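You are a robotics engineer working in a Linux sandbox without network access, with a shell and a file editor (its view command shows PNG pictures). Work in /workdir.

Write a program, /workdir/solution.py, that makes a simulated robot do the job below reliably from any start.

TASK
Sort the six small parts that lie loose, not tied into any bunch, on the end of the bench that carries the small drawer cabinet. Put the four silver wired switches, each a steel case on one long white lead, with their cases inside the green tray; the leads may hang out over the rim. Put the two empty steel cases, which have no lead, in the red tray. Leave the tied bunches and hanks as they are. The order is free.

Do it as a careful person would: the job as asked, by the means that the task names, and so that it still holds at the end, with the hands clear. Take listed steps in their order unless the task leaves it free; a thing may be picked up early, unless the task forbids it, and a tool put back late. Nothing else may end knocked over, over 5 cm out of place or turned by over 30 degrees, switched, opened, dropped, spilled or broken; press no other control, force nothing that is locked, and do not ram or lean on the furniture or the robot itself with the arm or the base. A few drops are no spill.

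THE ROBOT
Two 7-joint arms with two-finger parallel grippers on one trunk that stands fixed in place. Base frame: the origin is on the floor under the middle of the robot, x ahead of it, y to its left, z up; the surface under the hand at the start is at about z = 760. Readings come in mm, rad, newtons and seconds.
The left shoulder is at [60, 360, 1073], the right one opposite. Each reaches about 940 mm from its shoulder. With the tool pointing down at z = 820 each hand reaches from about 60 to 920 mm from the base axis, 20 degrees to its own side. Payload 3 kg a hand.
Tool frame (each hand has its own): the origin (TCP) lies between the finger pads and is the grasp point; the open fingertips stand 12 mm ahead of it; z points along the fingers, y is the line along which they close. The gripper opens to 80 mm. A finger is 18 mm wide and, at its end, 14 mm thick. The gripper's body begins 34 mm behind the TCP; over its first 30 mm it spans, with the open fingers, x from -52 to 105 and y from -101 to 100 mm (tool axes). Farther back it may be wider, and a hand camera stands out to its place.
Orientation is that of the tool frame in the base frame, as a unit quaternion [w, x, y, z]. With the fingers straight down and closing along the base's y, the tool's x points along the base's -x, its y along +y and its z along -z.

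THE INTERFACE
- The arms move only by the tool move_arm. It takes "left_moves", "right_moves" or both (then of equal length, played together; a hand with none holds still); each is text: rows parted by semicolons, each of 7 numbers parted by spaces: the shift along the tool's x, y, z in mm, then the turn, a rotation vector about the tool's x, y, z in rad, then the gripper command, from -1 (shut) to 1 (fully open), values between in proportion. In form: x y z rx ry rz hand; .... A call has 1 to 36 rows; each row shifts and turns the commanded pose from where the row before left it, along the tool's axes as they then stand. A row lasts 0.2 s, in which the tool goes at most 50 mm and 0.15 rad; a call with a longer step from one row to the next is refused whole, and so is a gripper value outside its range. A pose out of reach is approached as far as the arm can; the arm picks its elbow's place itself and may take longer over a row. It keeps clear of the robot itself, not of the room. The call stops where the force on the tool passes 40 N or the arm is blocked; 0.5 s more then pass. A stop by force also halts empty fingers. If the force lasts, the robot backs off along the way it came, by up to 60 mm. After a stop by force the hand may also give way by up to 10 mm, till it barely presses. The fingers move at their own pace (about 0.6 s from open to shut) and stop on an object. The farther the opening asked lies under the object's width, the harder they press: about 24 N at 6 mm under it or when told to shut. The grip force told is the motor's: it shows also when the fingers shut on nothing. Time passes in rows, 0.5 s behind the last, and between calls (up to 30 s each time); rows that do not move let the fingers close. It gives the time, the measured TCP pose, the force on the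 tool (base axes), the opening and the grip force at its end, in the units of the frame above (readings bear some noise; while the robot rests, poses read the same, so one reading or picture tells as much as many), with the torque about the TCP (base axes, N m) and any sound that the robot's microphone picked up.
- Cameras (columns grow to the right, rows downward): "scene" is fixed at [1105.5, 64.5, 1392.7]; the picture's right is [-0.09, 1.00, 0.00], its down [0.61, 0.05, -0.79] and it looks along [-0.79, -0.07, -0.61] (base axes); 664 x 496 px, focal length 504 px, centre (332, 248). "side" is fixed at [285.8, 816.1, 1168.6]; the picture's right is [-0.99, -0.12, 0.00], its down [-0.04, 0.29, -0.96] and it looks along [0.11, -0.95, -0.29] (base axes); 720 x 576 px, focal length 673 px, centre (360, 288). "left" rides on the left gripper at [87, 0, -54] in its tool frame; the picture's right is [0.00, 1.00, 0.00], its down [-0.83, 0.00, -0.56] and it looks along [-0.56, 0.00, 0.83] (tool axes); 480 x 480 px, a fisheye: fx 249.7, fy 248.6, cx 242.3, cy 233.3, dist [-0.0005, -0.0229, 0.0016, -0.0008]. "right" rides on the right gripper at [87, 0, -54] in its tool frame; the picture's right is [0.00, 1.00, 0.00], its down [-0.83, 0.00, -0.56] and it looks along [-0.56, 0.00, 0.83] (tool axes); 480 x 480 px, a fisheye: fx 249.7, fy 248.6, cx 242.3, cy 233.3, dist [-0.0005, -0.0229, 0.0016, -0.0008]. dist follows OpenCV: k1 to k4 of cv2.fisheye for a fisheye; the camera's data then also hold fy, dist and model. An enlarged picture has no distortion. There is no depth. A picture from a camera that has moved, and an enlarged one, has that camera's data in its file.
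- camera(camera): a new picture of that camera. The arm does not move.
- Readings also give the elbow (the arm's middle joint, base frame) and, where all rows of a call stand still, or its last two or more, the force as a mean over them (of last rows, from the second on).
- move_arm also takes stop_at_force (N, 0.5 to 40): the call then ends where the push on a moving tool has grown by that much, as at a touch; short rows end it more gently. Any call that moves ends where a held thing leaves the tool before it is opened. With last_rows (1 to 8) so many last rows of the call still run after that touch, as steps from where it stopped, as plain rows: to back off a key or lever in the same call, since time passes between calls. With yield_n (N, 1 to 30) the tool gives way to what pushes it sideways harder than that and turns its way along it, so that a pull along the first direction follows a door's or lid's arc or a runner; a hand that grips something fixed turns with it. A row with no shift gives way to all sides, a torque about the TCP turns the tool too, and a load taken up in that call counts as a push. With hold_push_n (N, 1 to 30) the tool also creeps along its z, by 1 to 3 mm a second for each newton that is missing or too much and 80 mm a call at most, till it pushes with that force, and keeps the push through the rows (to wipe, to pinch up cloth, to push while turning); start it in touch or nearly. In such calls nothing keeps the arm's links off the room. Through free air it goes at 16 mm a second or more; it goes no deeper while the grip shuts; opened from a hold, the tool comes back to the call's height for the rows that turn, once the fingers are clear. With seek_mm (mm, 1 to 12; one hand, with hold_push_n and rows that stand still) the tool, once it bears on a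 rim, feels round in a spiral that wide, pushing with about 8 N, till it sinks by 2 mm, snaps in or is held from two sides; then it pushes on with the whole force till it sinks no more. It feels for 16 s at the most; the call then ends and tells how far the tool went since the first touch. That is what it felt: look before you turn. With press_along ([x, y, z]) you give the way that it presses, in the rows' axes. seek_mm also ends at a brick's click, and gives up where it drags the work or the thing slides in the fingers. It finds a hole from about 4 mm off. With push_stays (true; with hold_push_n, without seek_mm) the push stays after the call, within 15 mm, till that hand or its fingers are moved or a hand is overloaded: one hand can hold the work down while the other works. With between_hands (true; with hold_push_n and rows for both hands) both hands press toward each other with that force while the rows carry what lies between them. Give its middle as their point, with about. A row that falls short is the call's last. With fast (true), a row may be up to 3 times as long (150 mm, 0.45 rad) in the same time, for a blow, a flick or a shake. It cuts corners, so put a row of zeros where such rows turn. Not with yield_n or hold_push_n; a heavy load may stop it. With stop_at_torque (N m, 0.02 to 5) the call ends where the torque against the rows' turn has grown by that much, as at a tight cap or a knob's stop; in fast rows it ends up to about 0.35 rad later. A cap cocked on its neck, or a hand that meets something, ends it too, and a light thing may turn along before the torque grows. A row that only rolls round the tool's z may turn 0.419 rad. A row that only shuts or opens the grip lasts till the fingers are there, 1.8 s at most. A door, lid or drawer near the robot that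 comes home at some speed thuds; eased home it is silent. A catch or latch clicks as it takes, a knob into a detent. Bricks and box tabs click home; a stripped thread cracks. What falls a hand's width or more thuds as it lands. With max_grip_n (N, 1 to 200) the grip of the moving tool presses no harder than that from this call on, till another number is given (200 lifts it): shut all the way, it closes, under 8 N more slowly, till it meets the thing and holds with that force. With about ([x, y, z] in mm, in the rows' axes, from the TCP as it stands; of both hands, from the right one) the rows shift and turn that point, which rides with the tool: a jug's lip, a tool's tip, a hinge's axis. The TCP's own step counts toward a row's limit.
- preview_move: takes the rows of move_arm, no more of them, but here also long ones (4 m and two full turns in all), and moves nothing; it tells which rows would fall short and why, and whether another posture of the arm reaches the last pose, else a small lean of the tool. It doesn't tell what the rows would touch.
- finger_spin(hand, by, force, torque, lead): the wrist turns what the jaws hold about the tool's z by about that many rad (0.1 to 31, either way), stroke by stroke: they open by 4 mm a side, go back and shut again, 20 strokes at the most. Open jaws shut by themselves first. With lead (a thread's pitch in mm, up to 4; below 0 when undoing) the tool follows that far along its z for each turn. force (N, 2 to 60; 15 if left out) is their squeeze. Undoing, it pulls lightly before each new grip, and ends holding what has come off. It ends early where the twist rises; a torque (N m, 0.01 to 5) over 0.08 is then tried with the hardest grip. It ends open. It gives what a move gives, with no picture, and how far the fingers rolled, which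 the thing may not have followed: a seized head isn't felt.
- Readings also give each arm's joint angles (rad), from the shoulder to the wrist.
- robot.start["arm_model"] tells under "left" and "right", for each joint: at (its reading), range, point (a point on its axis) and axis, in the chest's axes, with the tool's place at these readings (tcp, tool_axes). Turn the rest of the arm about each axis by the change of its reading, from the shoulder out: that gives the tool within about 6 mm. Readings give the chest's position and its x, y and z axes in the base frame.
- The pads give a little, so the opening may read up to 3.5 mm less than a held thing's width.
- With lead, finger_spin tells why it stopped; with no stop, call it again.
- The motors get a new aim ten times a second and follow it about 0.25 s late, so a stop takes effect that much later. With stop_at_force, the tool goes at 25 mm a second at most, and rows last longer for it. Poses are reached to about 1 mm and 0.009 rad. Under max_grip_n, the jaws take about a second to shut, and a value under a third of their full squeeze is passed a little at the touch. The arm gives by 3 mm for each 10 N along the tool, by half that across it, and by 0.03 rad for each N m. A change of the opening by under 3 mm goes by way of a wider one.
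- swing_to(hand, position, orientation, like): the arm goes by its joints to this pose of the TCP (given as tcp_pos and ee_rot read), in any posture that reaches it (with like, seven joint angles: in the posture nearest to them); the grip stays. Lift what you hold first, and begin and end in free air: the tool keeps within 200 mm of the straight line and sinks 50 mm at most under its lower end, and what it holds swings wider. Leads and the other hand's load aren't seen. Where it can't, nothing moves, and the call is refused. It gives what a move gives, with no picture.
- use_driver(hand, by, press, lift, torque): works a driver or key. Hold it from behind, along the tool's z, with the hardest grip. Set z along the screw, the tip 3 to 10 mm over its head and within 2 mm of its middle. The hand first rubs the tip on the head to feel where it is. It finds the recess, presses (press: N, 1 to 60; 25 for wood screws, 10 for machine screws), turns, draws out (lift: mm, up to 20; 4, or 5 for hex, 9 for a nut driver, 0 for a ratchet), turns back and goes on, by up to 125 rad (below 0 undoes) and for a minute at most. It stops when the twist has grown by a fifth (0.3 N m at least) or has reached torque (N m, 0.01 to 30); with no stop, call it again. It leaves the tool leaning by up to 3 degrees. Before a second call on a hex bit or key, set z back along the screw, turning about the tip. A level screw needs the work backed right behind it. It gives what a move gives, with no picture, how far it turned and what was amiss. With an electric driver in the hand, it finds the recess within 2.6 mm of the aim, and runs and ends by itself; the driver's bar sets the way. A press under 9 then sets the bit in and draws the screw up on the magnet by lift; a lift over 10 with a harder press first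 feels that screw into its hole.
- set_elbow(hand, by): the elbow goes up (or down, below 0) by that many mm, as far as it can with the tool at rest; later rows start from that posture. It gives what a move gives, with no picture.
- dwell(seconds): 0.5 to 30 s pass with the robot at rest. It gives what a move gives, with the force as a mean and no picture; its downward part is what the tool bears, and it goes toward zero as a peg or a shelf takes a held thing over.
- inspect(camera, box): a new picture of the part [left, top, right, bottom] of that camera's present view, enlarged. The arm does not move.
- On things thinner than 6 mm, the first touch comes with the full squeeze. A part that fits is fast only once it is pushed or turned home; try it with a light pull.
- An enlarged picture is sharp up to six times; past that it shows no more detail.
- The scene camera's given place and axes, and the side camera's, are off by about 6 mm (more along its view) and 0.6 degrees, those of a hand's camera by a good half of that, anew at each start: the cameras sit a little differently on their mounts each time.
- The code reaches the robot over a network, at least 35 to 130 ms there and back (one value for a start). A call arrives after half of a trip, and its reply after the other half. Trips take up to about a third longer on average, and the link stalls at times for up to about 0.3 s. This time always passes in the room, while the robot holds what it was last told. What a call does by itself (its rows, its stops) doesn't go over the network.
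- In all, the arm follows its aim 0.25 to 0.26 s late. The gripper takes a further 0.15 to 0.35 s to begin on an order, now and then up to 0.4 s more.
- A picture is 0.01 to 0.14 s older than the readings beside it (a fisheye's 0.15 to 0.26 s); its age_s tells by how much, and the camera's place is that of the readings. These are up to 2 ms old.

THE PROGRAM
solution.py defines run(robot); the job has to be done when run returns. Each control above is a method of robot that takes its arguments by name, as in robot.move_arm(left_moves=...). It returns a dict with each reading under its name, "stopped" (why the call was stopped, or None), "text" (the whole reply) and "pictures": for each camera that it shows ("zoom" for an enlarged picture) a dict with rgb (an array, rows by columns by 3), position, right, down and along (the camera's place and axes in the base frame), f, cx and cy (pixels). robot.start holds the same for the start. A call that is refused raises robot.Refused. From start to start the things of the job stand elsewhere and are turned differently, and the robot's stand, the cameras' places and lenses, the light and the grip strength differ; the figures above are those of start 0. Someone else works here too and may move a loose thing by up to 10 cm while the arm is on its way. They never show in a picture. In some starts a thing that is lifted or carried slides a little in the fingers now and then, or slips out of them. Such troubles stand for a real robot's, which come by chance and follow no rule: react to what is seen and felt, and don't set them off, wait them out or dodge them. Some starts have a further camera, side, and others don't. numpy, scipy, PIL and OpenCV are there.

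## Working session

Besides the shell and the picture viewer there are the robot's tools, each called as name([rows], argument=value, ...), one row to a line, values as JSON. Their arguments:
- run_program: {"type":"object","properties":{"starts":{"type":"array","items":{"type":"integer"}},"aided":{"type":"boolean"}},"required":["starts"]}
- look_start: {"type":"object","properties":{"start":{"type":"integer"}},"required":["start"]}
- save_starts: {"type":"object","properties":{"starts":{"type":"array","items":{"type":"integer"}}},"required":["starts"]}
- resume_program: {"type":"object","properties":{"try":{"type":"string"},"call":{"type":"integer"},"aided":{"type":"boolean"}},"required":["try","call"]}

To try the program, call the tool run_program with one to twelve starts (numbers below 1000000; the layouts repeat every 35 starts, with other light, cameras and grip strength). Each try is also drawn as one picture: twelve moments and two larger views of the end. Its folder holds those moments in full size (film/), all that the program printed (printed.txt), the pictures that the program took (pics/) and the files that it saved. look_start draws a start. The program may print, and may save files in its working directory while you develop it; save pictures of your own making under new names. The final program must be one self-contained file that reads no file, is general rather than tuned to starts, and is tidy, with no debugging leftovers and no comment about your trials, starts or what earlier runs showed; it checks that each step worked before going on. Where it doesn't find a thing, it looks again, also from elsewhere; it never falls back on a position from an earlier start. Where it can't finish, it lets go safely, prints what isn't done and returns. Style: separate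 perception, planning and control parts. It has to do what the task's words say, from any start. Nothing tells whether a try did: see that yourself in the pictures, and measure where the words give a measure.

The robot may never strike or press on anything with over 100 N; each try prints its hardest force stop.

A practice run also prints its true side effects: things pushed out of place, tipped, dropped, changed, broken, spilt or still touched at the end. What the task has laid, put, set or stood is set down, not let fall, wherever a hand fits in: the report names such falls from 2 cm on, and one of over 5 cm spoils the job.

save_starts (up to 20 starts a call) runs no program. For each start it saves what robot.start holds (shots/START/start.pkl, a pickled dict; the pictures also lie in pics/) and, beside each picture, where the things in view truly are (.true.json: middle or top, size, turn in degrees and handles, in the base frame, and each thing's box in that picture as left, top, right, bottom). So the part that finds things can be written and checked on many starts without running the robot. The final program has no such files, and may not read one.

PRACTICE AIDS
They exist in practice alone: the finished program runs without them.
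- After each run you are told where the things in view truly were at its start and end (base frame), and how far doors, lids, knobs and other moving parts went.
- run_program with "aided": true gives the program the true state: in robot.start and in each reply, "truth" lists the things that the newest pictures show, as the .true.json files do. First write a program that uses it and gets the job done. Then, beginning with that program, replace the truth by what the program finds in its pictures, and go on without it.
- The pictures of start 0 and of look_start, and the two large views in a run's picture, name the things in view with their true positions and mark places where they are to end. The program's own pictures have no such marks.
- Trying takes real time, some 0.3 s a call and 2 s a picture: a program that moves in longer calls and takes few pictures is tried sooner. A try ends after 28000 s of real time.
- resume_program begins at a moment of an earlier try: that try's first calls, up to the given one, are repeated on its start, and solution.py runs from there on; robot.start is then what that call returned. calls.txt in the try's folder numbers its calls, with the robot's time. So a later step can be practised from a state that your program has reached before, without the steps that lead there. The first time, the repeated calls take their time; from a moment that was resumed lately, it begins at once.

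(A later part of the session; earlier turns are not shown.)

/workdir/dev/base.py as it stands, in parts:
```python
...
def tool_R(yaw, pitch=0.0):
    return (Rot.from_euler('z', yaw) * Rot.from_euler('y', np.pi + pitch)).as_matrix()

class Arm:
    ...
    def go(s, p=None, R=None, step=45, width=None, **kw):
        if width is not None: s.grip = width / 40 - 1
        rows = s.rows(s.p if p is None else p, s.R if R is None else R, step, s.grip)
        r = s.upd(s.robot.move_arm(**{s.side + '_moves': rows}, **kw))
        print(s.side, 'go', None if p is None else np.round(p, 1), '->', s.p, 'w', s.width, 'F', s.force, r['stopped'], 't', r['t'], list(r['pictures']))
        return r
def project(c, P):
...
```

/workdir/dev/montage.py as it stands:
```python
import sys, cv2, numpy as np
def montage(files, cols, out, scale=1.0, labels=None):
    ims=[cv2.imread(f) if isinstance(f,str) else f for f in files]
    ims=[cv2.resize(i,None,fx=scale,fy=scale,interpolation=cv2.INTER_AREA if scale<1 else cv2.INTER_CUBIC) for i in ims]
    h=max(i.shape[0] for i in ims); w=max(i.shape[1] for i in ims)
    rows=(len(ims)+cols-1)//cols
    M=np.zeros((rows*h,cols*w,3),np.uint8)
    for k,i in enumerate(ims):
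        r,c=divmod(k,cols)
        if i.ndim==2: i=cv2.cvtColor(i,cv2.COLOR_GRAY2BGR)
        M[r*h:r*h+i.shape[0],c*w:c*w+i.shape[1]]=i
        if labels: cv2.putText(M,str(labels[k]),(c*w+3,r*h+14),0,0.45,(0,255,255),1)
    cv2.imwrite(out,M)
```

```bash
cd /workdir; d=$(ls -d runs/* | tail -1); echo $d; cut -c1-130 $d/printed.txt | head -70; python3 -c "
import sys,glob; sys.path.insert(0,'dev')
from montage import *
f=sorted(glob.glob('$d/pics/*side.png'))[1:]
montage([cv2.imread(x)[200:576,100:680] for x in f],3,'view/a.png',1)
"
```

```text
runs/003_start0
right go [ 300 -520 1100] -> [ 298.8 -518.6 1100. ] w 79.8 F [-0.1 -0.1 -0.2] None t 2.2 []
      steel case [415.0, -118.0, 764.0] -118.0 0
      steel case [731.0, -63.0, 764.0] 84.0 0
      wired switch [406.0, -41.0, 764.0] 20.0 1
      wired switch [548.0, -74.0, 764.0] 140.0 1
      wired switch [437.0, 164.0, 764.0] 150.0 0
      wired switch [506.0, 91.0, 766.0] 21.0 16
switch [437. 164. 764.] [ 240.   99.   60. -141.]
left go [437. 164. 870.] -> [435.9 163.9 869. ] w 35.2 F [-0.4  0.3  0.3] None t 4.2 []
left go [437. 164. 800.] -> [437.6 163.6 800. ] w 35.2 F [-0.2 -0.4  0. ] None t 5.5 []
left go [437. 164. 768.] -> [438.1 164.4 772.3] w 35.2 F [-1.  -0.3  0.9] stopped in row 7 (left hand): the force on the tool chan
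left go [437.  164.  773.5] -> [436.9 164.  773.3] w 35.2 F [-0.4 -0.6 -0.6] None t 8.4 []
left go None -> [437.  164.  773.2] w 23.4 F [0.2 0.8 0.8] None t 9.6 []
left go [437. 164. 830.] -> [436.3 163.7 830.7] w 23.4 F [ 0.3 -0.1  0.4] None t 10.9 []
left go [341.8  97.7 830. ] -> [341.9  97.8 829.7] w 23.4 F [ 0.6 -0.2 -0.2] None t 13.4 []
left go [246.5  31.4 830. ] -> [245.6  31.7 829.7] w 23.5 F [-0.1  0.3  0.1] None t 15.8 []
left go [246.5  31.4 775. ] -> [246.   32.2 777. ] w 23.5 F [-0.6  0.2  0.6] stopped in row 11 (left hand): the force on the tool 
left go None -> [246.7  32.3 777. ] w 32.5 F [ 0.4 -0.9  0. ] None t 20.0 []
left go [246.5  31.4 900. ] -> [246.5  30.  900.5] w 32.5 F [0.6 0.  0.3] None t 22.4 []
      steel case [415.0, -118.0, 764.0] -117.0 0
      steel case [731.0, -63.0, 764.0] 84.0 0
      wired switch [406.0, -41.0, 764.0] 20.0 1
      wired switch [548.0, -74.0, 764.0] 140.0 1
      wired switch [278.0, 66.0, 771.0] 47.0 16
      wired switch [506.0, 91.0, 766.0] 21.0 16
      steel case [415.0, -118.0, 764.0] -117.0 0
      steel case [731.0, -63.0, 764.0] 84.0 0
      wired switch [406.0, -41.0, 764.0] 20.0 1
      wired switch [548.0, -74.0, 764.0] 140.0 1
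      wired switch [278.0, 66.0, 771.0] 48.0 16
      wired switch [506.0, 91.0, 766.0] 21.0 16
Traceback (most recent call last):
  File "solution.py", line 69, in run
    _, y0, d = min(opts)
               ~~~^^^^^^
ValueError: min() iterable argument is empty
```

View /workdir/view/a.png

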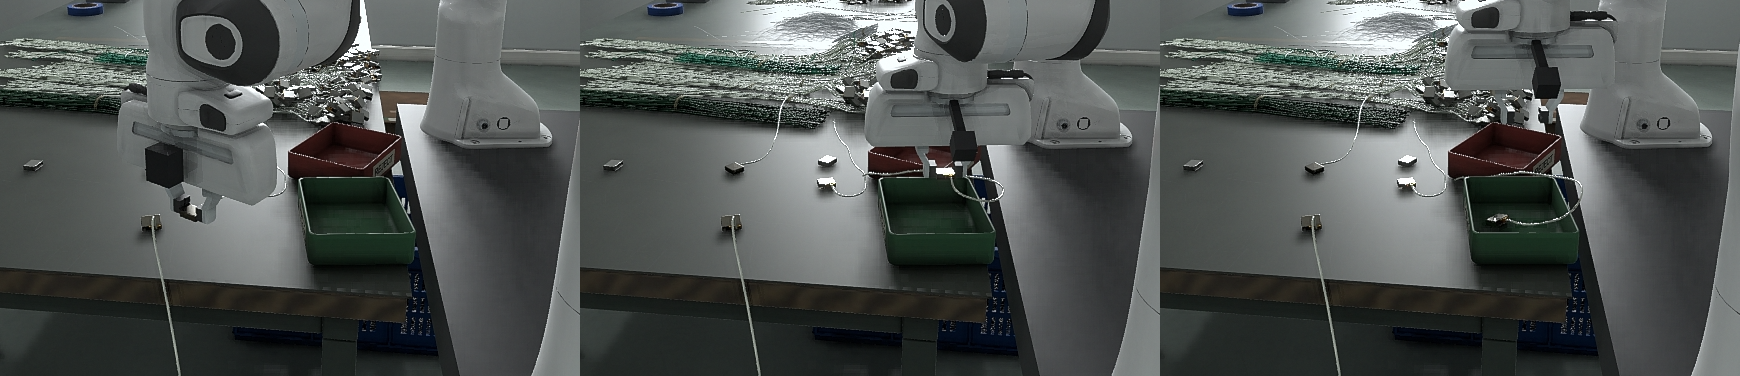

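```bash
cd /workdir; cat > dev/e3.py <<'E'
def wrap(a): return (a + np.pi) % (2 * np.pi) - np.pi
def show(robot, cam='scene'):
    r = robot.camera(camera=cam)
    for t in r['truth']:
        if t['name'] in ('switch lead',) and t['top_z'] > 806: print('     ', t)
    return r['truth']
def run(robot):
    L, R = Arm(robot, 'left'), Arm(robot, 'right')
    things = robot.start['truth']
    L.go([300, 620, 1200])
    sw = sorted([t for t in things if t['name'] == 'wired switch'], key=lambda t: -t['centre'][1])
    cur = 0
    for t in sw[:3]:
        c = np.array(t['centre']); lead = np.radians(t['yaw'] + 90)
        y0 = (lead + 1) % np.pi - 1
        R.go([c[0], c[1], 870], tool_R(y0), width=36)
        R.go([c[0], c[1], 790], tool_R(y0))
        R.go([c[0], c[1], 773.5], tool_R(y0), step=5)
        R.go(width=0)
        for z in (850, 920, 1000, 1080):
            R.go([c[0], c[1], z], tool_R(y0), step=15)
            show(robot, 'side'); robot.camera(camera='scene')
        R.go([c[0], c[1], 774], tool_R(y0), step=15)
        R.go(width=36)
        R.go([c[0], c[1], 1000], tool_R(y0), step=25)
        print([x for x in show(robot, 'side') if x['name'] == 'wired switch']); robot.camera(camera='scene')
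E
cat dev/base.py dev/e3.py > solution.py
```

```text
(no output)
```

run_program(starts=[0], aided=true)

```text
start 0: the program ran to its end; ended at 68 s after 64 calls; force stops 0; side effects: none; picture: runs/004_start0/film.png
truly, at the start (base frame, mm): steel case middle [415.0, -118.0, 764.0], turned -118.0 degrees; red parts tray top [267.0, -118.0, 763.0], turned -115.0 degrees; steel case middle [731.0, -63.0, 764.0], turned 84.0 degrees; wired switch middle [406.0, -41.0, 764.0], turned 20.0 degrees; green parts tray top [260.0, 74.0, 763.0], turned 99.0 degrees; wired switch middle [548.0, -74.0, 764.0], turned 140.0 degrees; wired switch middle [437.0, 164.0, 764.0], turned 150.0 degrees; wired switch middle [506.0, 91.0, 766.0], turned 21.0 degrees; switch lead middle [523.0, -254.0, 771.0]; long switch bunch middle [607.0, -392.0, 780.0], turned -90.0 degrees; thin green wire hank middle [721.0, -337.0, 772.0], turned -90.0 degrees; long switch bunch middle [704.0, -458.0, 786.0], turned -90.0 degrees; long switch bunch middle [599.0, -499.0, 779.0], turned -90.0 degrees; switch lead middle [387.0, -137.0, 762.0]; switch lead middle [448.0, 226.0, 713.0]; long switch bunch middle [574.0, -582.0, 777.0], turned -90.0 degrees
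truly, at the end (base frame, mm): steel case middle [415.0, -118.0, 764.0], turned -118.0 degrees; red parts tray top [267.0, -118.0, 763.0], turned -115.0 degrees; steel case middle [731.0, -63.0, 764.0], turned 84.0 degrees; wired switch middle [406.0, -40.0, 764.0], turned 20.0 degrees; green parts tray top [260.0, 74.0, 763.0], turned 99.0 degrees; wired switch middle [548.0, -74.0, 764.0], turned 140.0 degrees; wired switch middle [436.0, 165.0, 764.0], turned 150.0 degrees; wired switch middle [507.0, 92.0, 766.0], turned 20.0 degrees; switch lead middle [443.0, -12.0, 763.0]; switch lead middle [377.0, -138.0, 762.0]; parts tray middle [267.0, -118.0, 780.0], turned -115.0 degrees; parts tray middle [260.0, 74.0, 780.0], turned 99.0 degrees; switch lead middle [523.0, -254.0, 771.0]; switch lead middle [456.0, 227.0, 710.0]
 19.0, 8.0], 'yaw': 151.0, 'tilt': 0, 'foot_top_z': [760.0, 768.0]}, {'name': 'wired switch', 'centre': [507.0, 92.0, 766.0], 'size': [24.0, 19.0, 8.0], 'yaw': 20.0, 'tilt': 15, 'foot_top_z': [760.0, 772.0]}]
right go [406. -41. 870.] -> [405.  -39.7 868.5] w 36.4 F [-0.1 -0.1  0.5] None t 48.6 []
right go [406. -41. 790.] -> [405.8 -41.4 790.6] w 36.4 F [-1.   0.2  0.1] None t 49.5 []
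right go [406.  -41.  773.5] -> [406.5 -42.  774.2] w 36.0 F [-0.6 -0.3  3.9] None t 50.9 []
right go None -> [406.9 -41.6 774.2] w 22.9 F [2.4 0.5 2.8] None t 52.0 []
right go [406. -41. 850.] -> [405.6 -40.8 849.3] w 22.9 F [-0.6  0.7 -0.7] None t 53.8 []
      {'name': 'switch lead', 'centre': [384.0, -131.0, 801.0], 'corners': [[428.0, -289.0, 761.0], [388.0, -14.0, 837.0], [353.0, -22.0, 833.0], [428.0, -289.0, 761.0]], 'top_z': 839.0}
right go [406. -41. 920.] -> [405.8 -40.7 920. ] w 22.9 F [ 0.4  0.3 -0.1] None t 55.5 []
      {'name': 'switch lead', 'centre': [381.0, -121.0, 848.0], 'corners': [[418.0, -262.0, 761.0], [389.0, -14.0, 908.0], [359.0, -13.0, 905.0], [418.0, -262.0, 761.0]], 'top_z': 910.0}
right go [ 406.  -41. 1000.] -> [406.  -41.2 999.1] w 22.9 F [ 0.3  0.3 -0.9] None t 57.3 []
      {'name': 'switch lead', 'centre': [373.0, -100.0, 900.0], 'corners': [[393.0, -194.0, 761.0], [389.0, -15.0, 987.0], [359.0, -13.0, 985.0], [389.0, -192.0, 771.0]], 'top_z': 989.0}
right go [ 406.  -41. 1080.] -> [ 406.6  -41.8 1081. ] w 22.9 F [-0.1 -0.6 -0.3] None t 59.2 []
      {'name': 'switch lead', 'centre': [371.0, -96.0, 977.0], 'corners': [[390.0, -15.0, 1069.0], [360.0, -13.0, 1066.0], [382.0, -180.0, 843.0], [385.0, -182.0, 833.0]], 'top_z': 1071.0}
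right go [406. -41. 774.] -> [406.1 -41.  774.1] w 22.9 F [-2.9 -3.1  4.6] None t 64.1 []
right go None -> [406.3 -40.8 774.1] w 35.9 F [-0.1 -1.2  2.3] None t 65.5 []
right go [ 406.  -41. 1000.] -> [ 406.1  -39.9 1000.3] w 35.9 F [0.2 0.2 0.5] None t 68.1 []
[{'name': 'wired switch', 'centre': [406.0, -40.0, 764.0], 'size': [24.0, 19.0, 8.0], 'yaw': 20.0, 'tilt': 1, 'foot_top_z': [760.0, 768.0]}, {'name': 'wired switch', 'centre': [548.0, -74.0, 764.0], 'size': [24.0, 19.0, 8.0], 'yaw': 140.0, 'tilt': 1, 'foot_top_z': [760.0, 768.0]}, {'name': 'wired switch', 'centre': [436.0, 165.0, 764.0], 'size': [24.0, 19.0, 8.0], 'yaw': 150.0, 'tilt': 0, 'foot_top_z': [760.0, 768.0]}, {'name': 'wired switch', 'centre': [507.0, 92.0, 766.0], 'size': [24.0, 19.0, 8.0], 'yaw': 20.0, 'tilt': 15, 'foot_top_z': [760.0, 772.0]}]
```

```bash
cd /workdir; d=$(ls -d runs/* | tail -1); echo $d; grep "switch lead" $d/printed.txt | cut -c1-230 ; python3 -c "
import sys,glob; sys.path.insert(0,'dev')
from montage import *
f=sorted(glob.glob('$d/pics/*scene.png'))[1:]
montage([cv2.imread(x)[0:400,150:550] for x in f],5,'view/a.png',1)
"
```

```text
runs/004_start0
      {'name': 'switch lead', 'centre': [442.0, -9.0, 799.0], 'corners': [[499.0, -172.0, 761.0], [439.0, 155.0, 841.0], [419.0, 128.0, 839.0], [499.0, -172.0, 761.0]], 'top_z': 841.0}
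      {'name': 'switch lead', 'centre': [439.0, 0.0, 845.0], 'corners': [[490.0, -148.0, 761.0], [438.0, 154.0, 911.0], [438.0, 154.0, 911.0], [490.0, -148.0, 761.0]], 'top_z': 911.0}
      {'name': 'switch lead', 'centre': [429.0, 23.0, 898.0], 'corners': [[467.0, -82.0, 761.0], [438.0, 155.0, 992.0], [438.0, 155.0, 992.0], [464.0, -80.0, 771.0]], 'top_z': 992.0}
      {'name': 'switch lead', 'centre': [424.0, 39.0, 961.0], 'corners': [[448.0, -33.0, 804.0], [438.0, 154.0, 1071.0], [438.0, 154.0, 1071.0], [446.0, -34.0, 814.0]], 'top_z': 1071.0}
      {'name': 'switch lead', 'centre': [460.0, 195.0, 752.0], 'corners': [[498.0, 98.0, 840.0], [432.0, 242.0, 625.0], [429.0, 237.0, 582.0], [498.0, 98.0, 840.0]], 'top_z': 872.0}
      {'name': 'switch lead', 'centre': [459.0, 194.0, 821.0], 'corners': [[496.0, 97.0, 910.0], [432.0, 240.0, 694.0], [430.0, 235.0, 651.0], [496.0, 97.0, 910.0]], 'top_z': 941.0}
      {'name': 'switch lead', 'centre': [462.0, 192.0, 899.0], 'corners': [[497.0, 98.0, 989.0], [437.0, 235.0, 770.0], [437.0, 235.0, 770.0], [497.0, 98.0, 989.0]], 'top_z': 1020.0}
      {'name': 'switch lead', 'centre': [462.0, 195.0, 982.0], 'corners': [[498.0, 97.0, 1070.0], [435.0, 244.0, 856.0], [433.0, 239.0, 812.0], [498.0, 97.0, 1070.0]], 'top_z': 1102.0}
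      {'name': 'switch lead', 'centre': [384.0, -131.0, 801.0], 'corners': [[428.0, -289.0, 761.0], [388.0, -14.0, 837.0], [353.0, -22.0, 833.0], [428.0, -289.0, 761.0]], 'top_z': 839.0}
      {'name': 'switch lead', 'centre': [381.0, -121.0, 848.0], 'corners': [[418.0, -262.0, 761.0], [389.0, -14.0, 908.0], [359.0, -13.0, 905.0], [418.0, -262.0, 761.0]], 'top_z': 910.0}
      {'name': 'switch lead', 'centre': [373.0, -100.0, 900.0], 'corners': [[393.0, -194.0, 761.0], [389.0, -15.0, 987.0], [359.0, -13.0, 985.0], [389.0, -192.0, 771.0]], 'top_z': 989.0}
      {'name': 'switch lead', 'centre': [371.0, -96.0, 977.0], 'corners': [[390.0, -15.0, 1069.0], [360.0, -13.0, 1066.0], [382.0, -180.0, 843.0], [385.0, -182.0, 833.0]], 'top_z': 1071.0}
```

View /workdir/view/a.png

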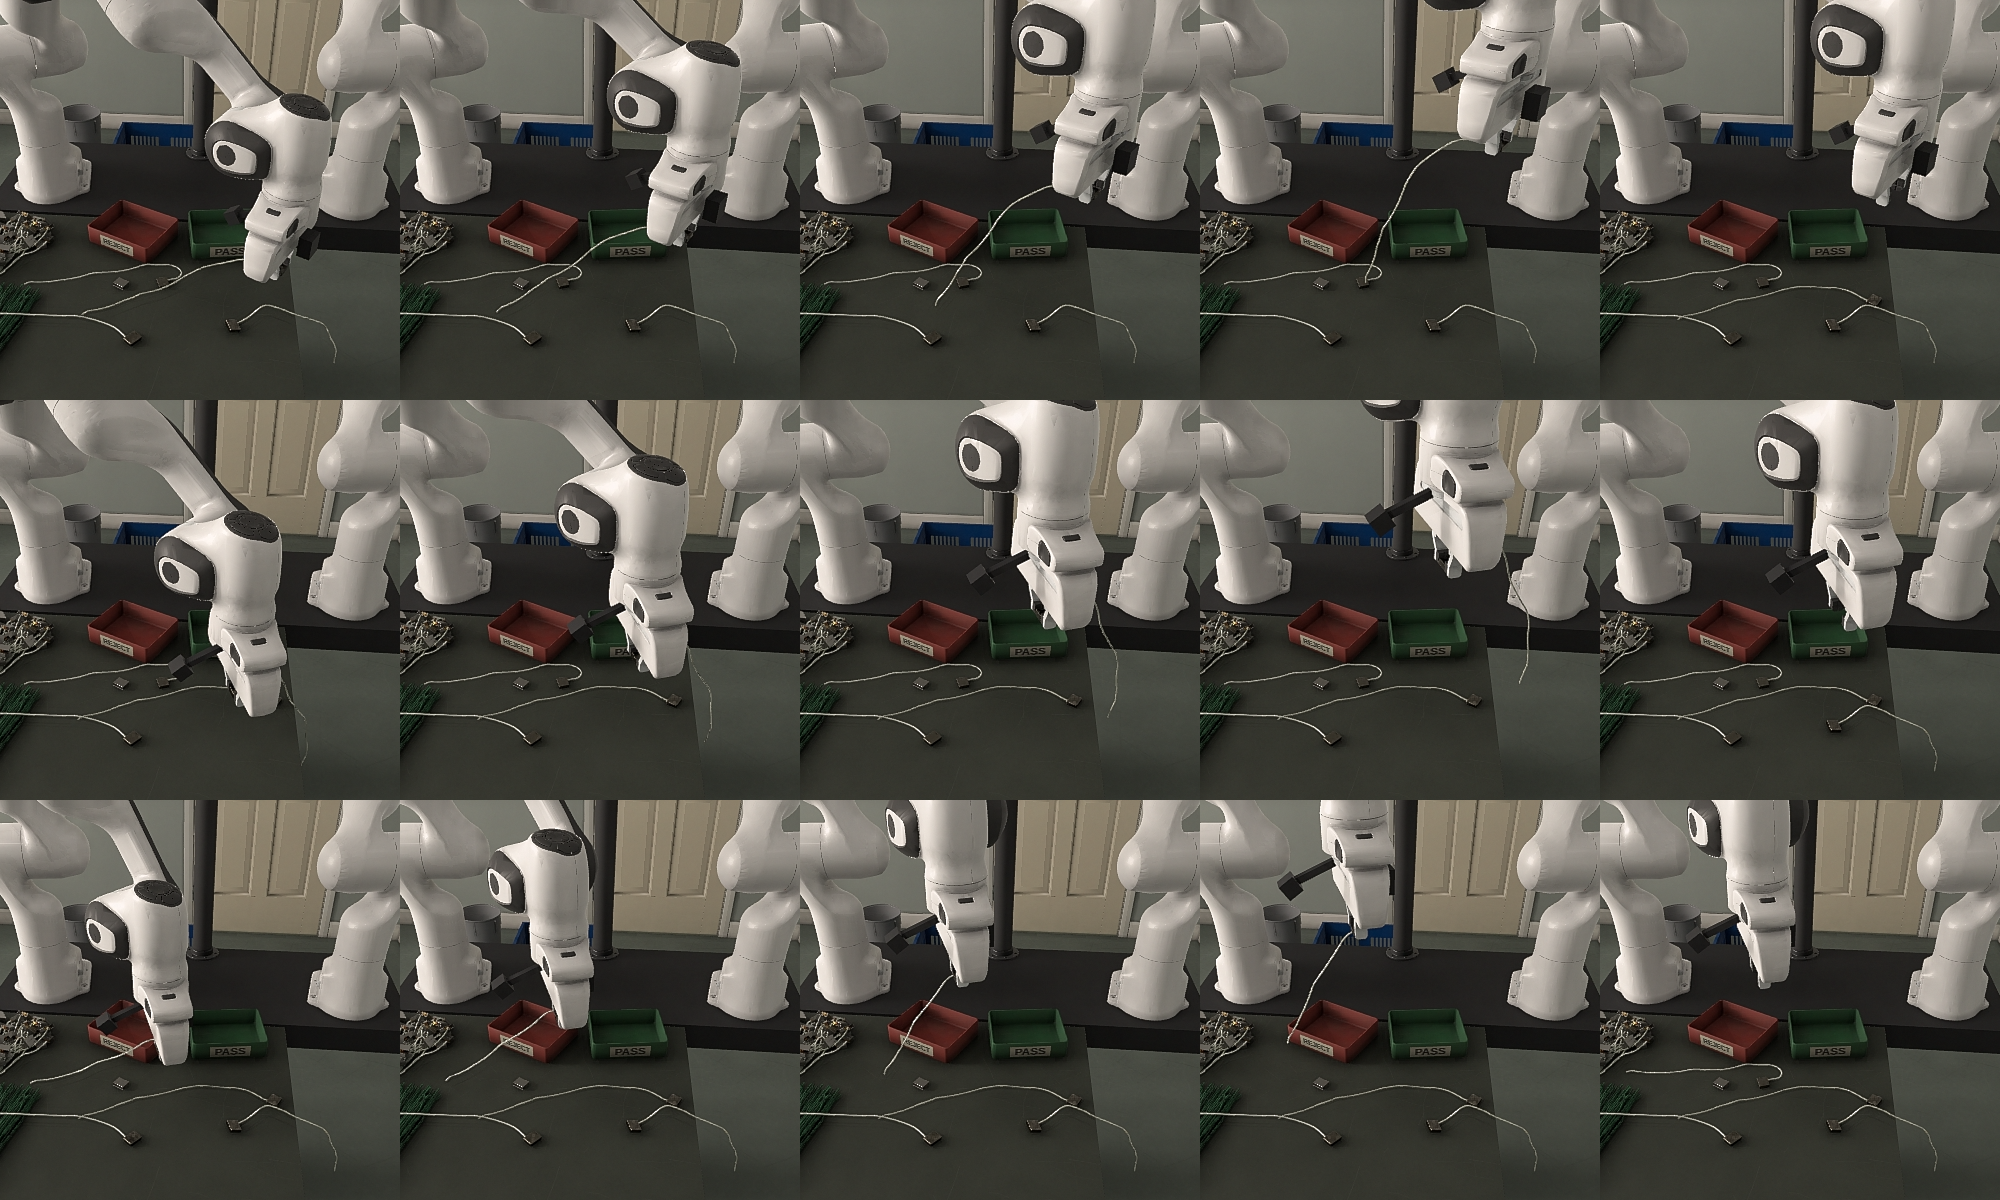

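```bash
cd /workdir; cat > dev/e4.py <<'E'
def zoom(robot, arm, pt, half):
    c = dict(robot.start['pictures'][arm.side]); R0 = arm.R0; p0 = arm.p0
    T = arm.R @ R0.T
    c['position'] = arm.p + T @ (c['position'] - p0)
    for k in ('right', 'down', 'along'): c[k] = T @ c[k]
    uv = project(c, np.array(pt) + np.array([[half, 0, 0], [-half, 0, 0], [0, half, 0], [0, -half, 0], [half, half, 0], [-half, half, 0], [half, -half, 0], [-half, -half, 0]]))
    box = np.clip(np.r_[np.floor(uv.min(0)), np.ceil(uv.max(0))], 0, 480).astype(int).tolist()
    z = robot.inspect(camera=arm.side, box=box)['pictures']['zoom']
    z['png'] = cv2.imencode('.png', z.pop('rgb'))[1]
    return z
def run(robot):
    L, R = Arm(robot, 'left'), Arm(robot, 'right')
    for a in (L, R): a.R0, a.p0 = a.R.copy(), a.p.copy()
    R.go([330, -560, 1100], tool_R(-0.5))
    L.go([520, 20, 1240], tool_R(0, 0.26))
    robot.dwell(seconds=0.5)
    r = robot.camera(camera='left')
    things = {(t['name'], tuple(t.get('centre', t.get('top')))): t for t in r['truth'] + robot.camera(camera='scene')['truth']}
    things = list(things.values())
    out = dict(truth=things, wide=r['pictures']['left'], tiles=[], close=[])
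    for x in (290, 530, 770):
        for y in (-220, 20, 260):
            out['tiles'].append(zoom(robot, L, [x, y, 760], 120))
    for t in things:
        if t['name'] in ('wired switch', 'steel case'):
            c = np.array(t['centre'])
            yaw = np.arctan2(c[1] - 360, c[0] - 60) - (1.6 if c[0] > 600 else 0)
            Rm = tool_R(yaw)
            L.go(np.r_[c[:2], 920] - 87 * Rm[:, 0], Rm); robot.dwell(seconds=0.5)
            a = zoom(robot, L, c, 45)
            L.go(np.r_[c[:2], 860], Rm); robot.dwell(seconds=0.5)
            b = zoom(robot, L, c, 35)
            out['close'].append((t, a, b, robot.camera(camera='left')['truth']))
    pickle.dump(out, open('data.pkl', 'wb'))
E
sed -i 's/^        print(s.side, .go.*$/        if r["stopped"] or (p is not None and np.linalg.norm(s.p - p) > 4): print(s.side, "go", np.round(p, 1), s.p, r["stopped"])/' dev/base.py
cat dev/base.py dev/e4.py > solution.py
```

```text
(no output)
```

run_program(starts=[1,6,13], aided=true)

```text
start 1: the program ran to its end; ended at 41 s after 56 calls; force stops 0; side effects: none; picture: runs/005_start1/film.png
truly, at the start (base frame, mm): steel case middle [618.0, -22.0, 764.0], turned -158.0 degrees; red parts tray top [326.0, -103.0, 763.0], turned 26.0 degrees; steel case middle [493.0, -221.0, 764.0], turned -118.0 degrees; wired switch middle [564.0, 172.0, 764.0], turned 148.0 degrees; green parts tray top [301.0, 112.0, 763.0], turned -129.0 degrees; wired switch middle [570.0, 11.0, 764.0], turned -54.0 degrees; wired switch middle [559.0, -75.0, 764.0], turned -17.0 degrees; wired switch middle [484.0, -139.0, 764.0], turned 159.0 degrees; switch lead middle [433.0, -301.0, 800.0]; long switch bunch middle [607.0, -392.0, 780.0], turned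 -90.0 degrees; switch lead middle [574.0, -124.0, 765.0]; thin green wire hank middle [721.0, -337.0, 772.0], turned -90.0 degrees; long switch bunch middle [704.0, -458.0, 786.0], turned -90.0 degrees; parts tray middle [301.0, 112.0, 780.0], turned -129.0 degrees; long switch bunch middle [599.0, -499.0, 779.0], turned -90.0 degrees; switch lead middle [563.0, -4.0, 764.0]
truly, at the end (base frame, mm): steel case middle [618.0, -22.0, 764.0], turned -158.0 degrees; red parts tray top [326.0, -103.0, 763.0], turned 26.0 degrees; steel case middle [493.0, -221.0, 764.0], turned -118.0 degrees; wired switch middle [564.0, 172.0, 764.0], turned 148.0 degrees; green parts tray top [301.0, 112.0, 763.0], turned -129.0 degrees; wired switch middle [570.0, 11.0, 764.0], turned -54.0 degrees; wired switch middle [559.0, -75.0, 764.0], turned -17.0 degrees; wired switch middle [484.0, -139.0, 764.0], turned 159.0 degrees; switch lead middle [574.0, -124.0, 765.0]; switch lead middle [433.0, -301.0, 800.0]; switch lead middle [563.0, -4.0, 764.0]; parts tray middle [326.0, -103.0, 780.0], turned 26.0 degrees; switch lead middle [702.0, -49.0, 765.0]; long switch bunch middle [607.0, -392.0, 780.0], turned -90.0 degrees; thin green wire hank middle [721.0, -337.0, 772.0], turned -90.0 degrees; parts tray middle [301.0, 112.0, 780.0], turned -129.0 degrees
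left go [ 545.  -290.8  920. ] [ 546.  -281.5  919.2] None
left go [ 493. -221.  860.] [ 493.5 -217.7  862.3] None

start 6: the program ran to its end; ended at 38 s after 56 calls; force stops 0; side effects: none; picture: runs/005_start6/film.png
truly, at the start (base frame, mm): steel case middle [524.0, 24.0, 764.0], turned 69.0 degrees; red parts tray top [277.0, -147.0, 763.0], turned -158.0 degrees; steel case middle [556.0, -162.0, 764.0], turned -140.0 degrees; wired switch middle [498.0, -31.0, 764.0], turned -137.0 degrees; green parts tray top [288.0, 51.0, 763.0], turned 110.0 degrees; wired switch middle [561.0, -43.0, 764.0], turned 178.0 degrees; wired switch middle [547.0, 126.0, 764.0], turned -116.0 degrees; wired switch middle [411.0, 128.0, 769.0], turned 17.0 degrees; switch lead middle [560.0, -231.0, 771.0]; switch lead middle [538.0, -201.0, 772.0]; long switch bunch middle [607.0, -393.0, 780.0], turned -90.0 degrees; thin green wire hank middle [721.0, -338.0, 772.0], turned -90.0 degrees; long switch bunch middle [704.0, -458.0, 786.0], turned -90.0 degrees; switch lead middle [596.0, -28.0, 766.0]; long switch bunch middle [599.0, -499.0, 779.0], turned -90.0 degrees; parts tray middle [288.0, 51.0, 780.0], turned 110.0 degrees
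truly, at the end (base frame, mm): steel case middle [524.0, 24.0, 764.0], turned 69.0 degrees; red parts tray top [277.0, -147.0, 763.0], turned -158.0 degrees; steel case middle [556.0, -162.0, 764.0], turned -140.0 degrees; wired switch middle [498.0, -31.0, 764.0], turned -137.0 degrees; green parts tray top [288.0, 51.0, 763.0], turned 110.0 degrees; wired switch middle [561.0, -43.0, 764.0], turned 178.0 degrees; wired switch middle [547.0, 126.0, 764.0], turned -116.0 degrees; wired switch middle [411.0, 128.0, 769.0], turned 17.0 degrees; parts tray middle [288.0, 51.0, 780.0], turned 110.0 degrees; switch lead middle [377.0, 225.0, 647.0]; switch lead middle [596.0, -28.0, 766.0]; parts tray middle [277.0, -147.0, 780.0], turned -158.0 degrees; green cord middle [417.0, -720.0, 810.0]; white sleeve bunch middle [439.0, -746.0, 817.0], turned -76.0 degrees; switch lead middle [538.0, -201.0, 772.0]; long switch bunch middle [574.0, -582.0, 777.0], turned -90.0 degrees
right go [ 330 -560 1100] [ 328.4 -563.6 1101.1] None
left go [524.  24. 860.] [520.8  21.8 856.8] None
left go [ 556. -162.  860.] [ 559.6 -162.3  861.9] None

start 13: the program ran to its end; ended at 43 s after 56 calls; force stops 0; side effects: none; picture: runs/005_start13/film.png
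truly, at the start (base frame, mm): steel case middle [605.0, 102.0, 764.0], turned 47.0 degrees; red parts tray top [443.0, -60.0, 763.0], turned -13.0 degrees; steel case middle [347.0, -165.0, 764.0], turned -105.0 degrees; wired switch middle [554.0, 64.0, 764.0], turned 166.0 degrees; green parts tray top [306.0, 173.0, 763.0], turned -50.0 degrees; wired switch middle [509.0, 55.0, 764.0], turned -99.0 degrees; wired switch middle [292.0, -26.0, 764.0], turned 147.0 degrees; wired switch middle [473.0, 202.0, 772.0], turned -42.0 degrees; switch lead middle [551.0, -120.0, 769.0]; thin green wire hank middle [721.0, -288.0, 772.0], turned -90.0 degrees; switch lead middle [562.0, -87.0, 765.0]; long switch bunch middle [607.0, -343.0, 780.0], turned -90.0 degrees; parts tray middle [306.0, 173.0, 780.0], turned -50.0 degrees; long switch bunch middle [704.0, -408.0, 786.0], turned -90.0 degrees; parts tray middle [443.0, -60.0, 780.0], turned -13.0 degrees; switch lead middle [522.0, 273.0, 634.0]
truly, at the end (base frame, mm): steel case middle [605.0, 102.0, 764.0], turned 47.0 degrees; red parts tray top [443.0, -60.0, 763.0], turned -13.0 degrees; steel case middle [347.0, -165.0, 764.0], turned -105.0 degrees; wired switch middle [554.0, 64.0, 764.0], turned 166.0 degrees; green parts tray top [306.0, 173.0, 763.0], turned -50.0 degrees; wired switch middle [509.0, 55.0, 764.0], turned -99.0 degrees; wired switch middle [292.0, -26.0, 764.0], turned 147.0 degrees; wired switch middle [473.0, 202.0, 772.0], turned -42.0 degrees; parts tray middle [306.0, 173.0, 780.0], turned -50.0 degrees; switch lead middle [522.0, 273.0, 634.0]; parts tray middle [443.0, -60.0, 780.0], turned -13.0 degrees; switch lead middle [562.0, -87.0, 765.0]; green cord middle [417.0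, -670.0, 810.0]; white sleeve bunch middle [439.0, -696.0, 817.0], turned -76.0 degrees; switch lead middle [551.0, -120.0, 769.0]; long switch bunch middle [574.0, -532.0, 777.0], turned -90.0 degrees
right go [ 330 -560 1100] [ 327.3 -558.9 1096.5] None
left go [605. 102. 860.] [601.3 103.5 858.2] None
left go [628.6  19.3 920. ] [631.5  15.9 920.2] None
left go [509.  55. 860.] [506.5  50.8 862.6] None
left go [ 336.8 -100.6  920. ] [ 338.3 -100.8  915.4] None
```

```bash
cd /workdir; ls -la runs/*start6
```

```text
total 7148
drwxr-xr-x 4 agent agent    4096 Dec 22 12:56 .
drwxr-xr-x 8 agent agent    4096 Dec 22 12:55 ..
-rw-r--r-- 1 agent agent     962 Jan  1  1970 calls.txt
-rw-r--r-- 1 agent agent 5946275 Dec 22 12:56 data.pkl
drwxr-xr-x 2 agent agent    4096 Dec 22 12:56 film
-rw-r--r-- 1 agent agent 1341213 Jan  1  1970 film.png
drwxr-xr-x 2 agent agent    4096 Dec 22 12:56 pics
-rw-r--r-- 1 agent agent     160 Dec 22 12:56 printed.txt
-rw-r--r-- 1 agent agent    3869 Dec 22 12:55 solution.py
```

```bash
cd /workdir; mkdir -p data; for k in 1 6 13; do cp runs/005_start$k/data.pkl data/s$k.pkl; done; cat > dev/m0.py <<'E'
import sys; sys.path.insert(0,'/workdir/dev')
from base import *
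from montage import *
def dec(z):
    z=dict(z); z['rgb']=cv2.imdecode(z['png'],1); return z
def mosaic(tiles,x0,y0,nx,ny,res,z=766):
    X,Y=np.meshgrid(x0+res*np.arange(nx),y0+res*np.arange(ny),indexing='ij')
    P=np.stack([X,Y,np.full_like(X,z)],-1).reshape(-1,3)
    acc=np.zeros((nx,ny,3),np.float32); W=np.zeros((nx,ny),np.float32)
    for t in tiles:
        uv=project(t,P).reshape(nx,ny,2).astype(np.float32)-0.5
        im=cv2.remap(t['rgb'].astype(np.float32),uv[...,0],uv[...,1],cv2.INTER_LINEAR)
        w=np.clip(np.minimum(uv.min(-1),479-uv.max(-1)),0,40)**2*(t['f']/1000)**6
        acc+=im*w[...,None]; W+=w
    return acc/np.maximum(W,1e-9)[...,None]
if __name__=='__main__':
    ims=[];cl=[]
    for k in sys.argv[1:]:
        d=pickle.load(open(f'data/s{k}.pkl','rb'))
        print([t['f'] for t in d['tiles']])
        ims.append(np.clip(1.5*mosaic([dec(t) for t in d['tiles']],170.,-340.,720,660,1.0),0,255).astype(np.uint8)[...,::-1].copy())
        for j in (1,2):
          for c in d['close']:
            p=c[0]['centre']
            cl.append(np.clip(1.5*mosaic([dec(c[j])],p[0]-33,p[1]-33,330,330,0.2,768),0,255).astype(np.uint8)[...,::-1].copy())
    montage(ims,3,'view/a.png'); montage(cl,6,'view/b.png',0.75)
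E
python3 dev/m0.py 1 6 13
```

```text
[548.4, 740.6, 542.1, 934.2, 1009.2, 923.6, 1018.3, 1124.7, 1009.2]
[538.6, 735.7, 539.9, 923.6, 1007.0, 919.0, 1012.6, 1126.1, 1022.9]
[540.2, 737.0, 547.4, 920.9, 1008.1, 928.4, 1004.7, 1123.3, 1025.2]
```

View /workdir/view/a.png

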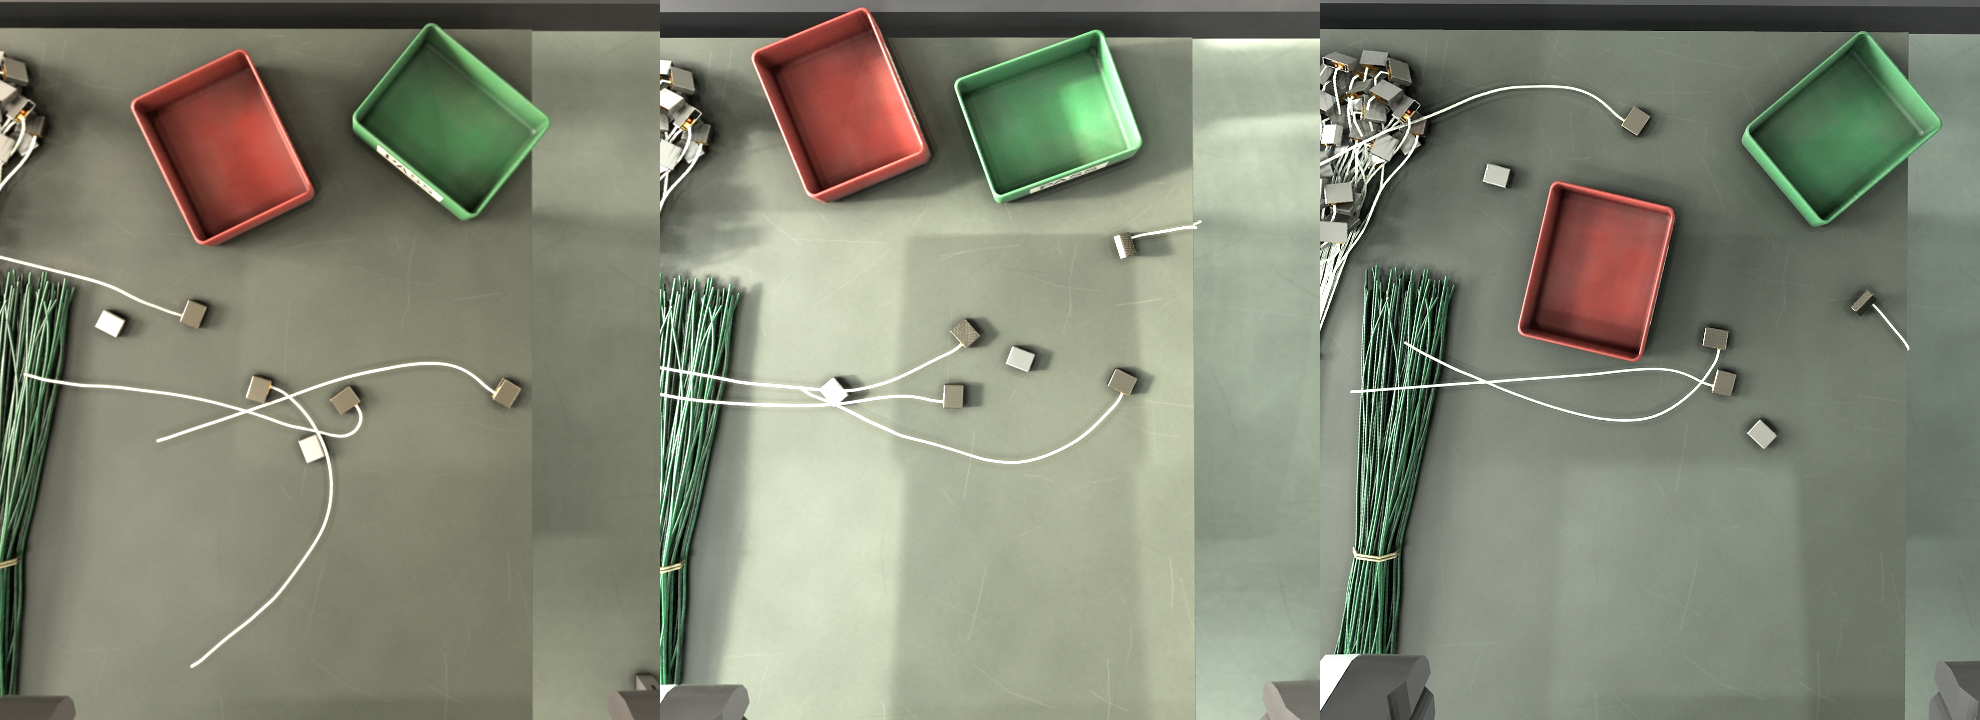

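View /workdir/view/b.png

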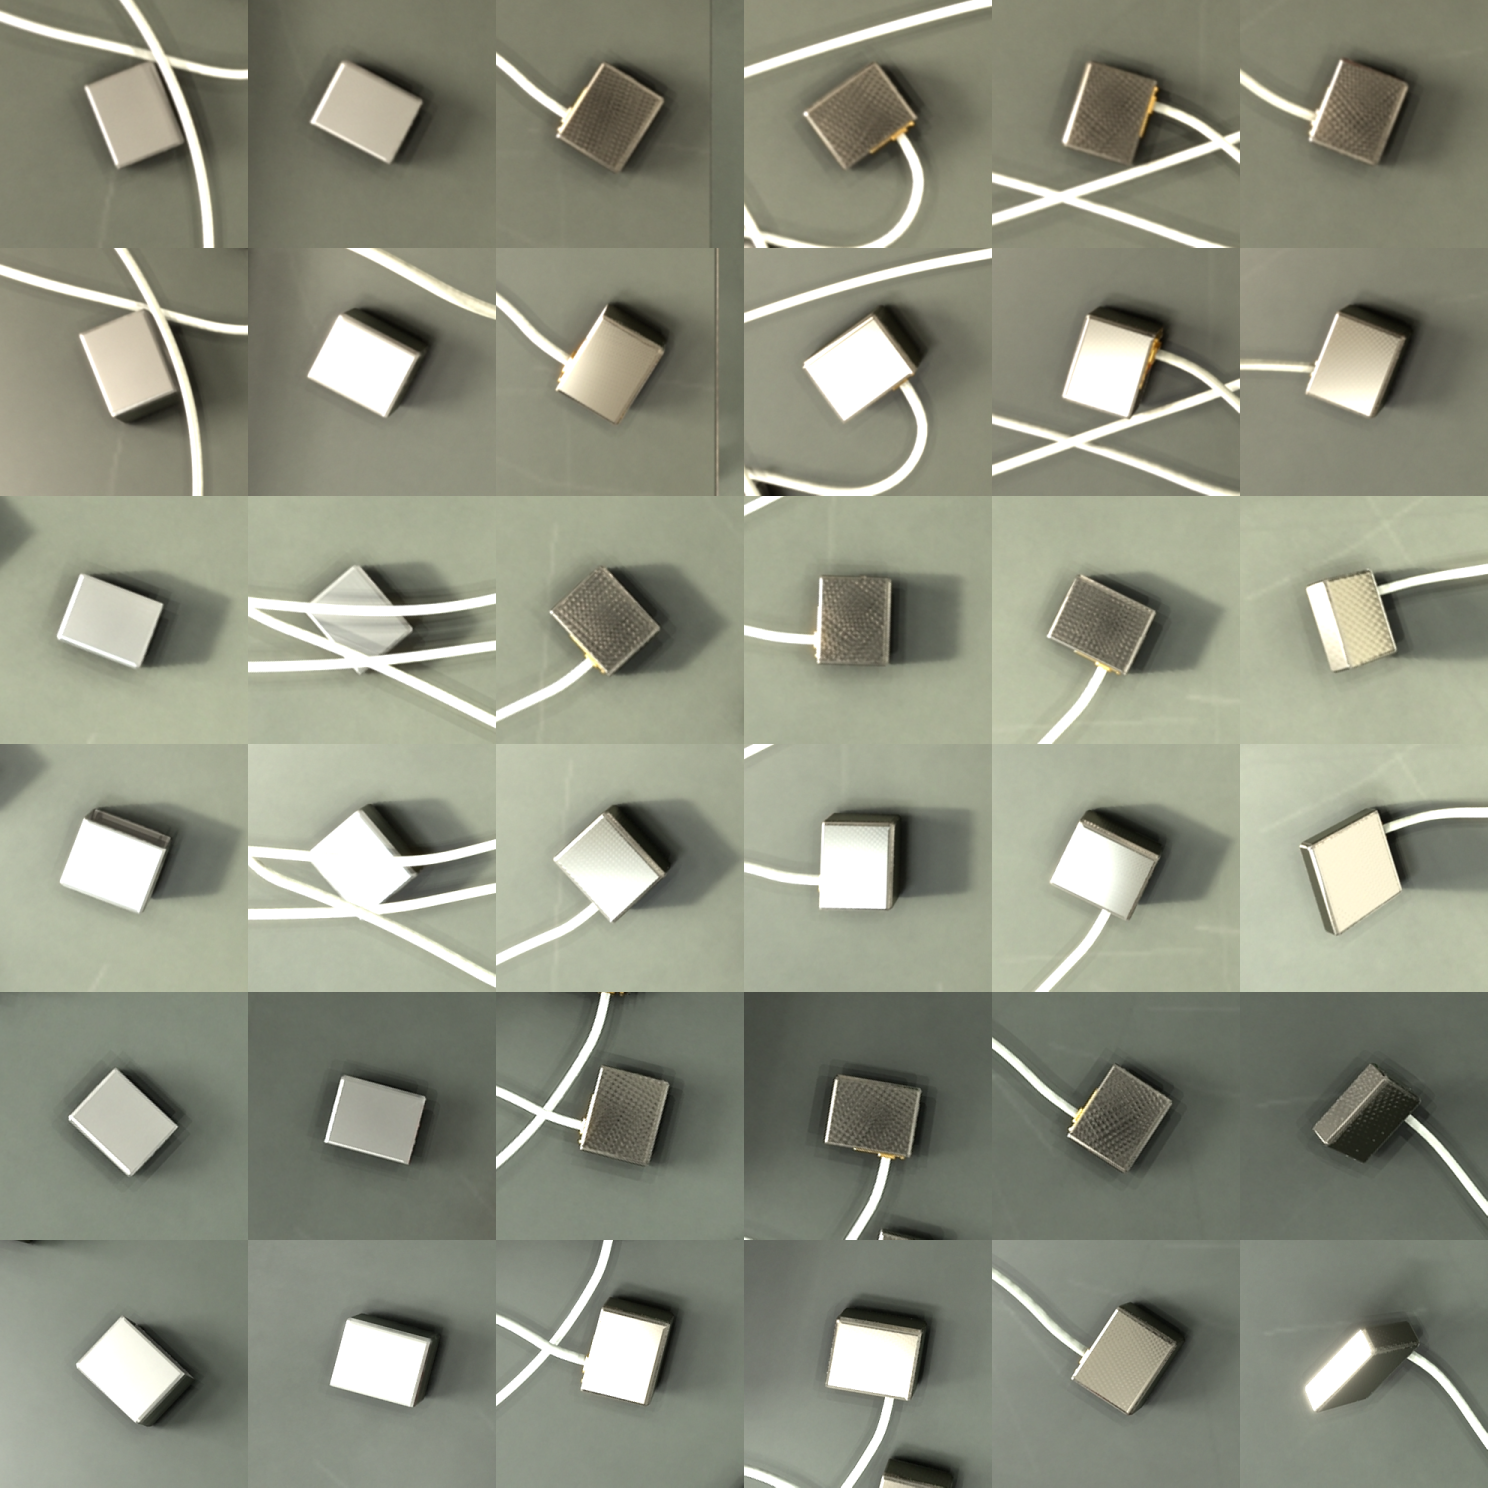

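```bash
cd /workdir; sed -i 's/L.go(\[520, 20, 1240\], tool_R(0, 0.26))/L.go([490, 20, 1260], tool_R(0, 0.33))/' dev/e4.py; sed -i 's/np.linalg.norm(s.p - p) > 4)/np.linalg.norm(s.p - p) > 15)/' dev/base.py; cat dev/base.py dev/e4.py > solution.py
```

```text
(no output)
```

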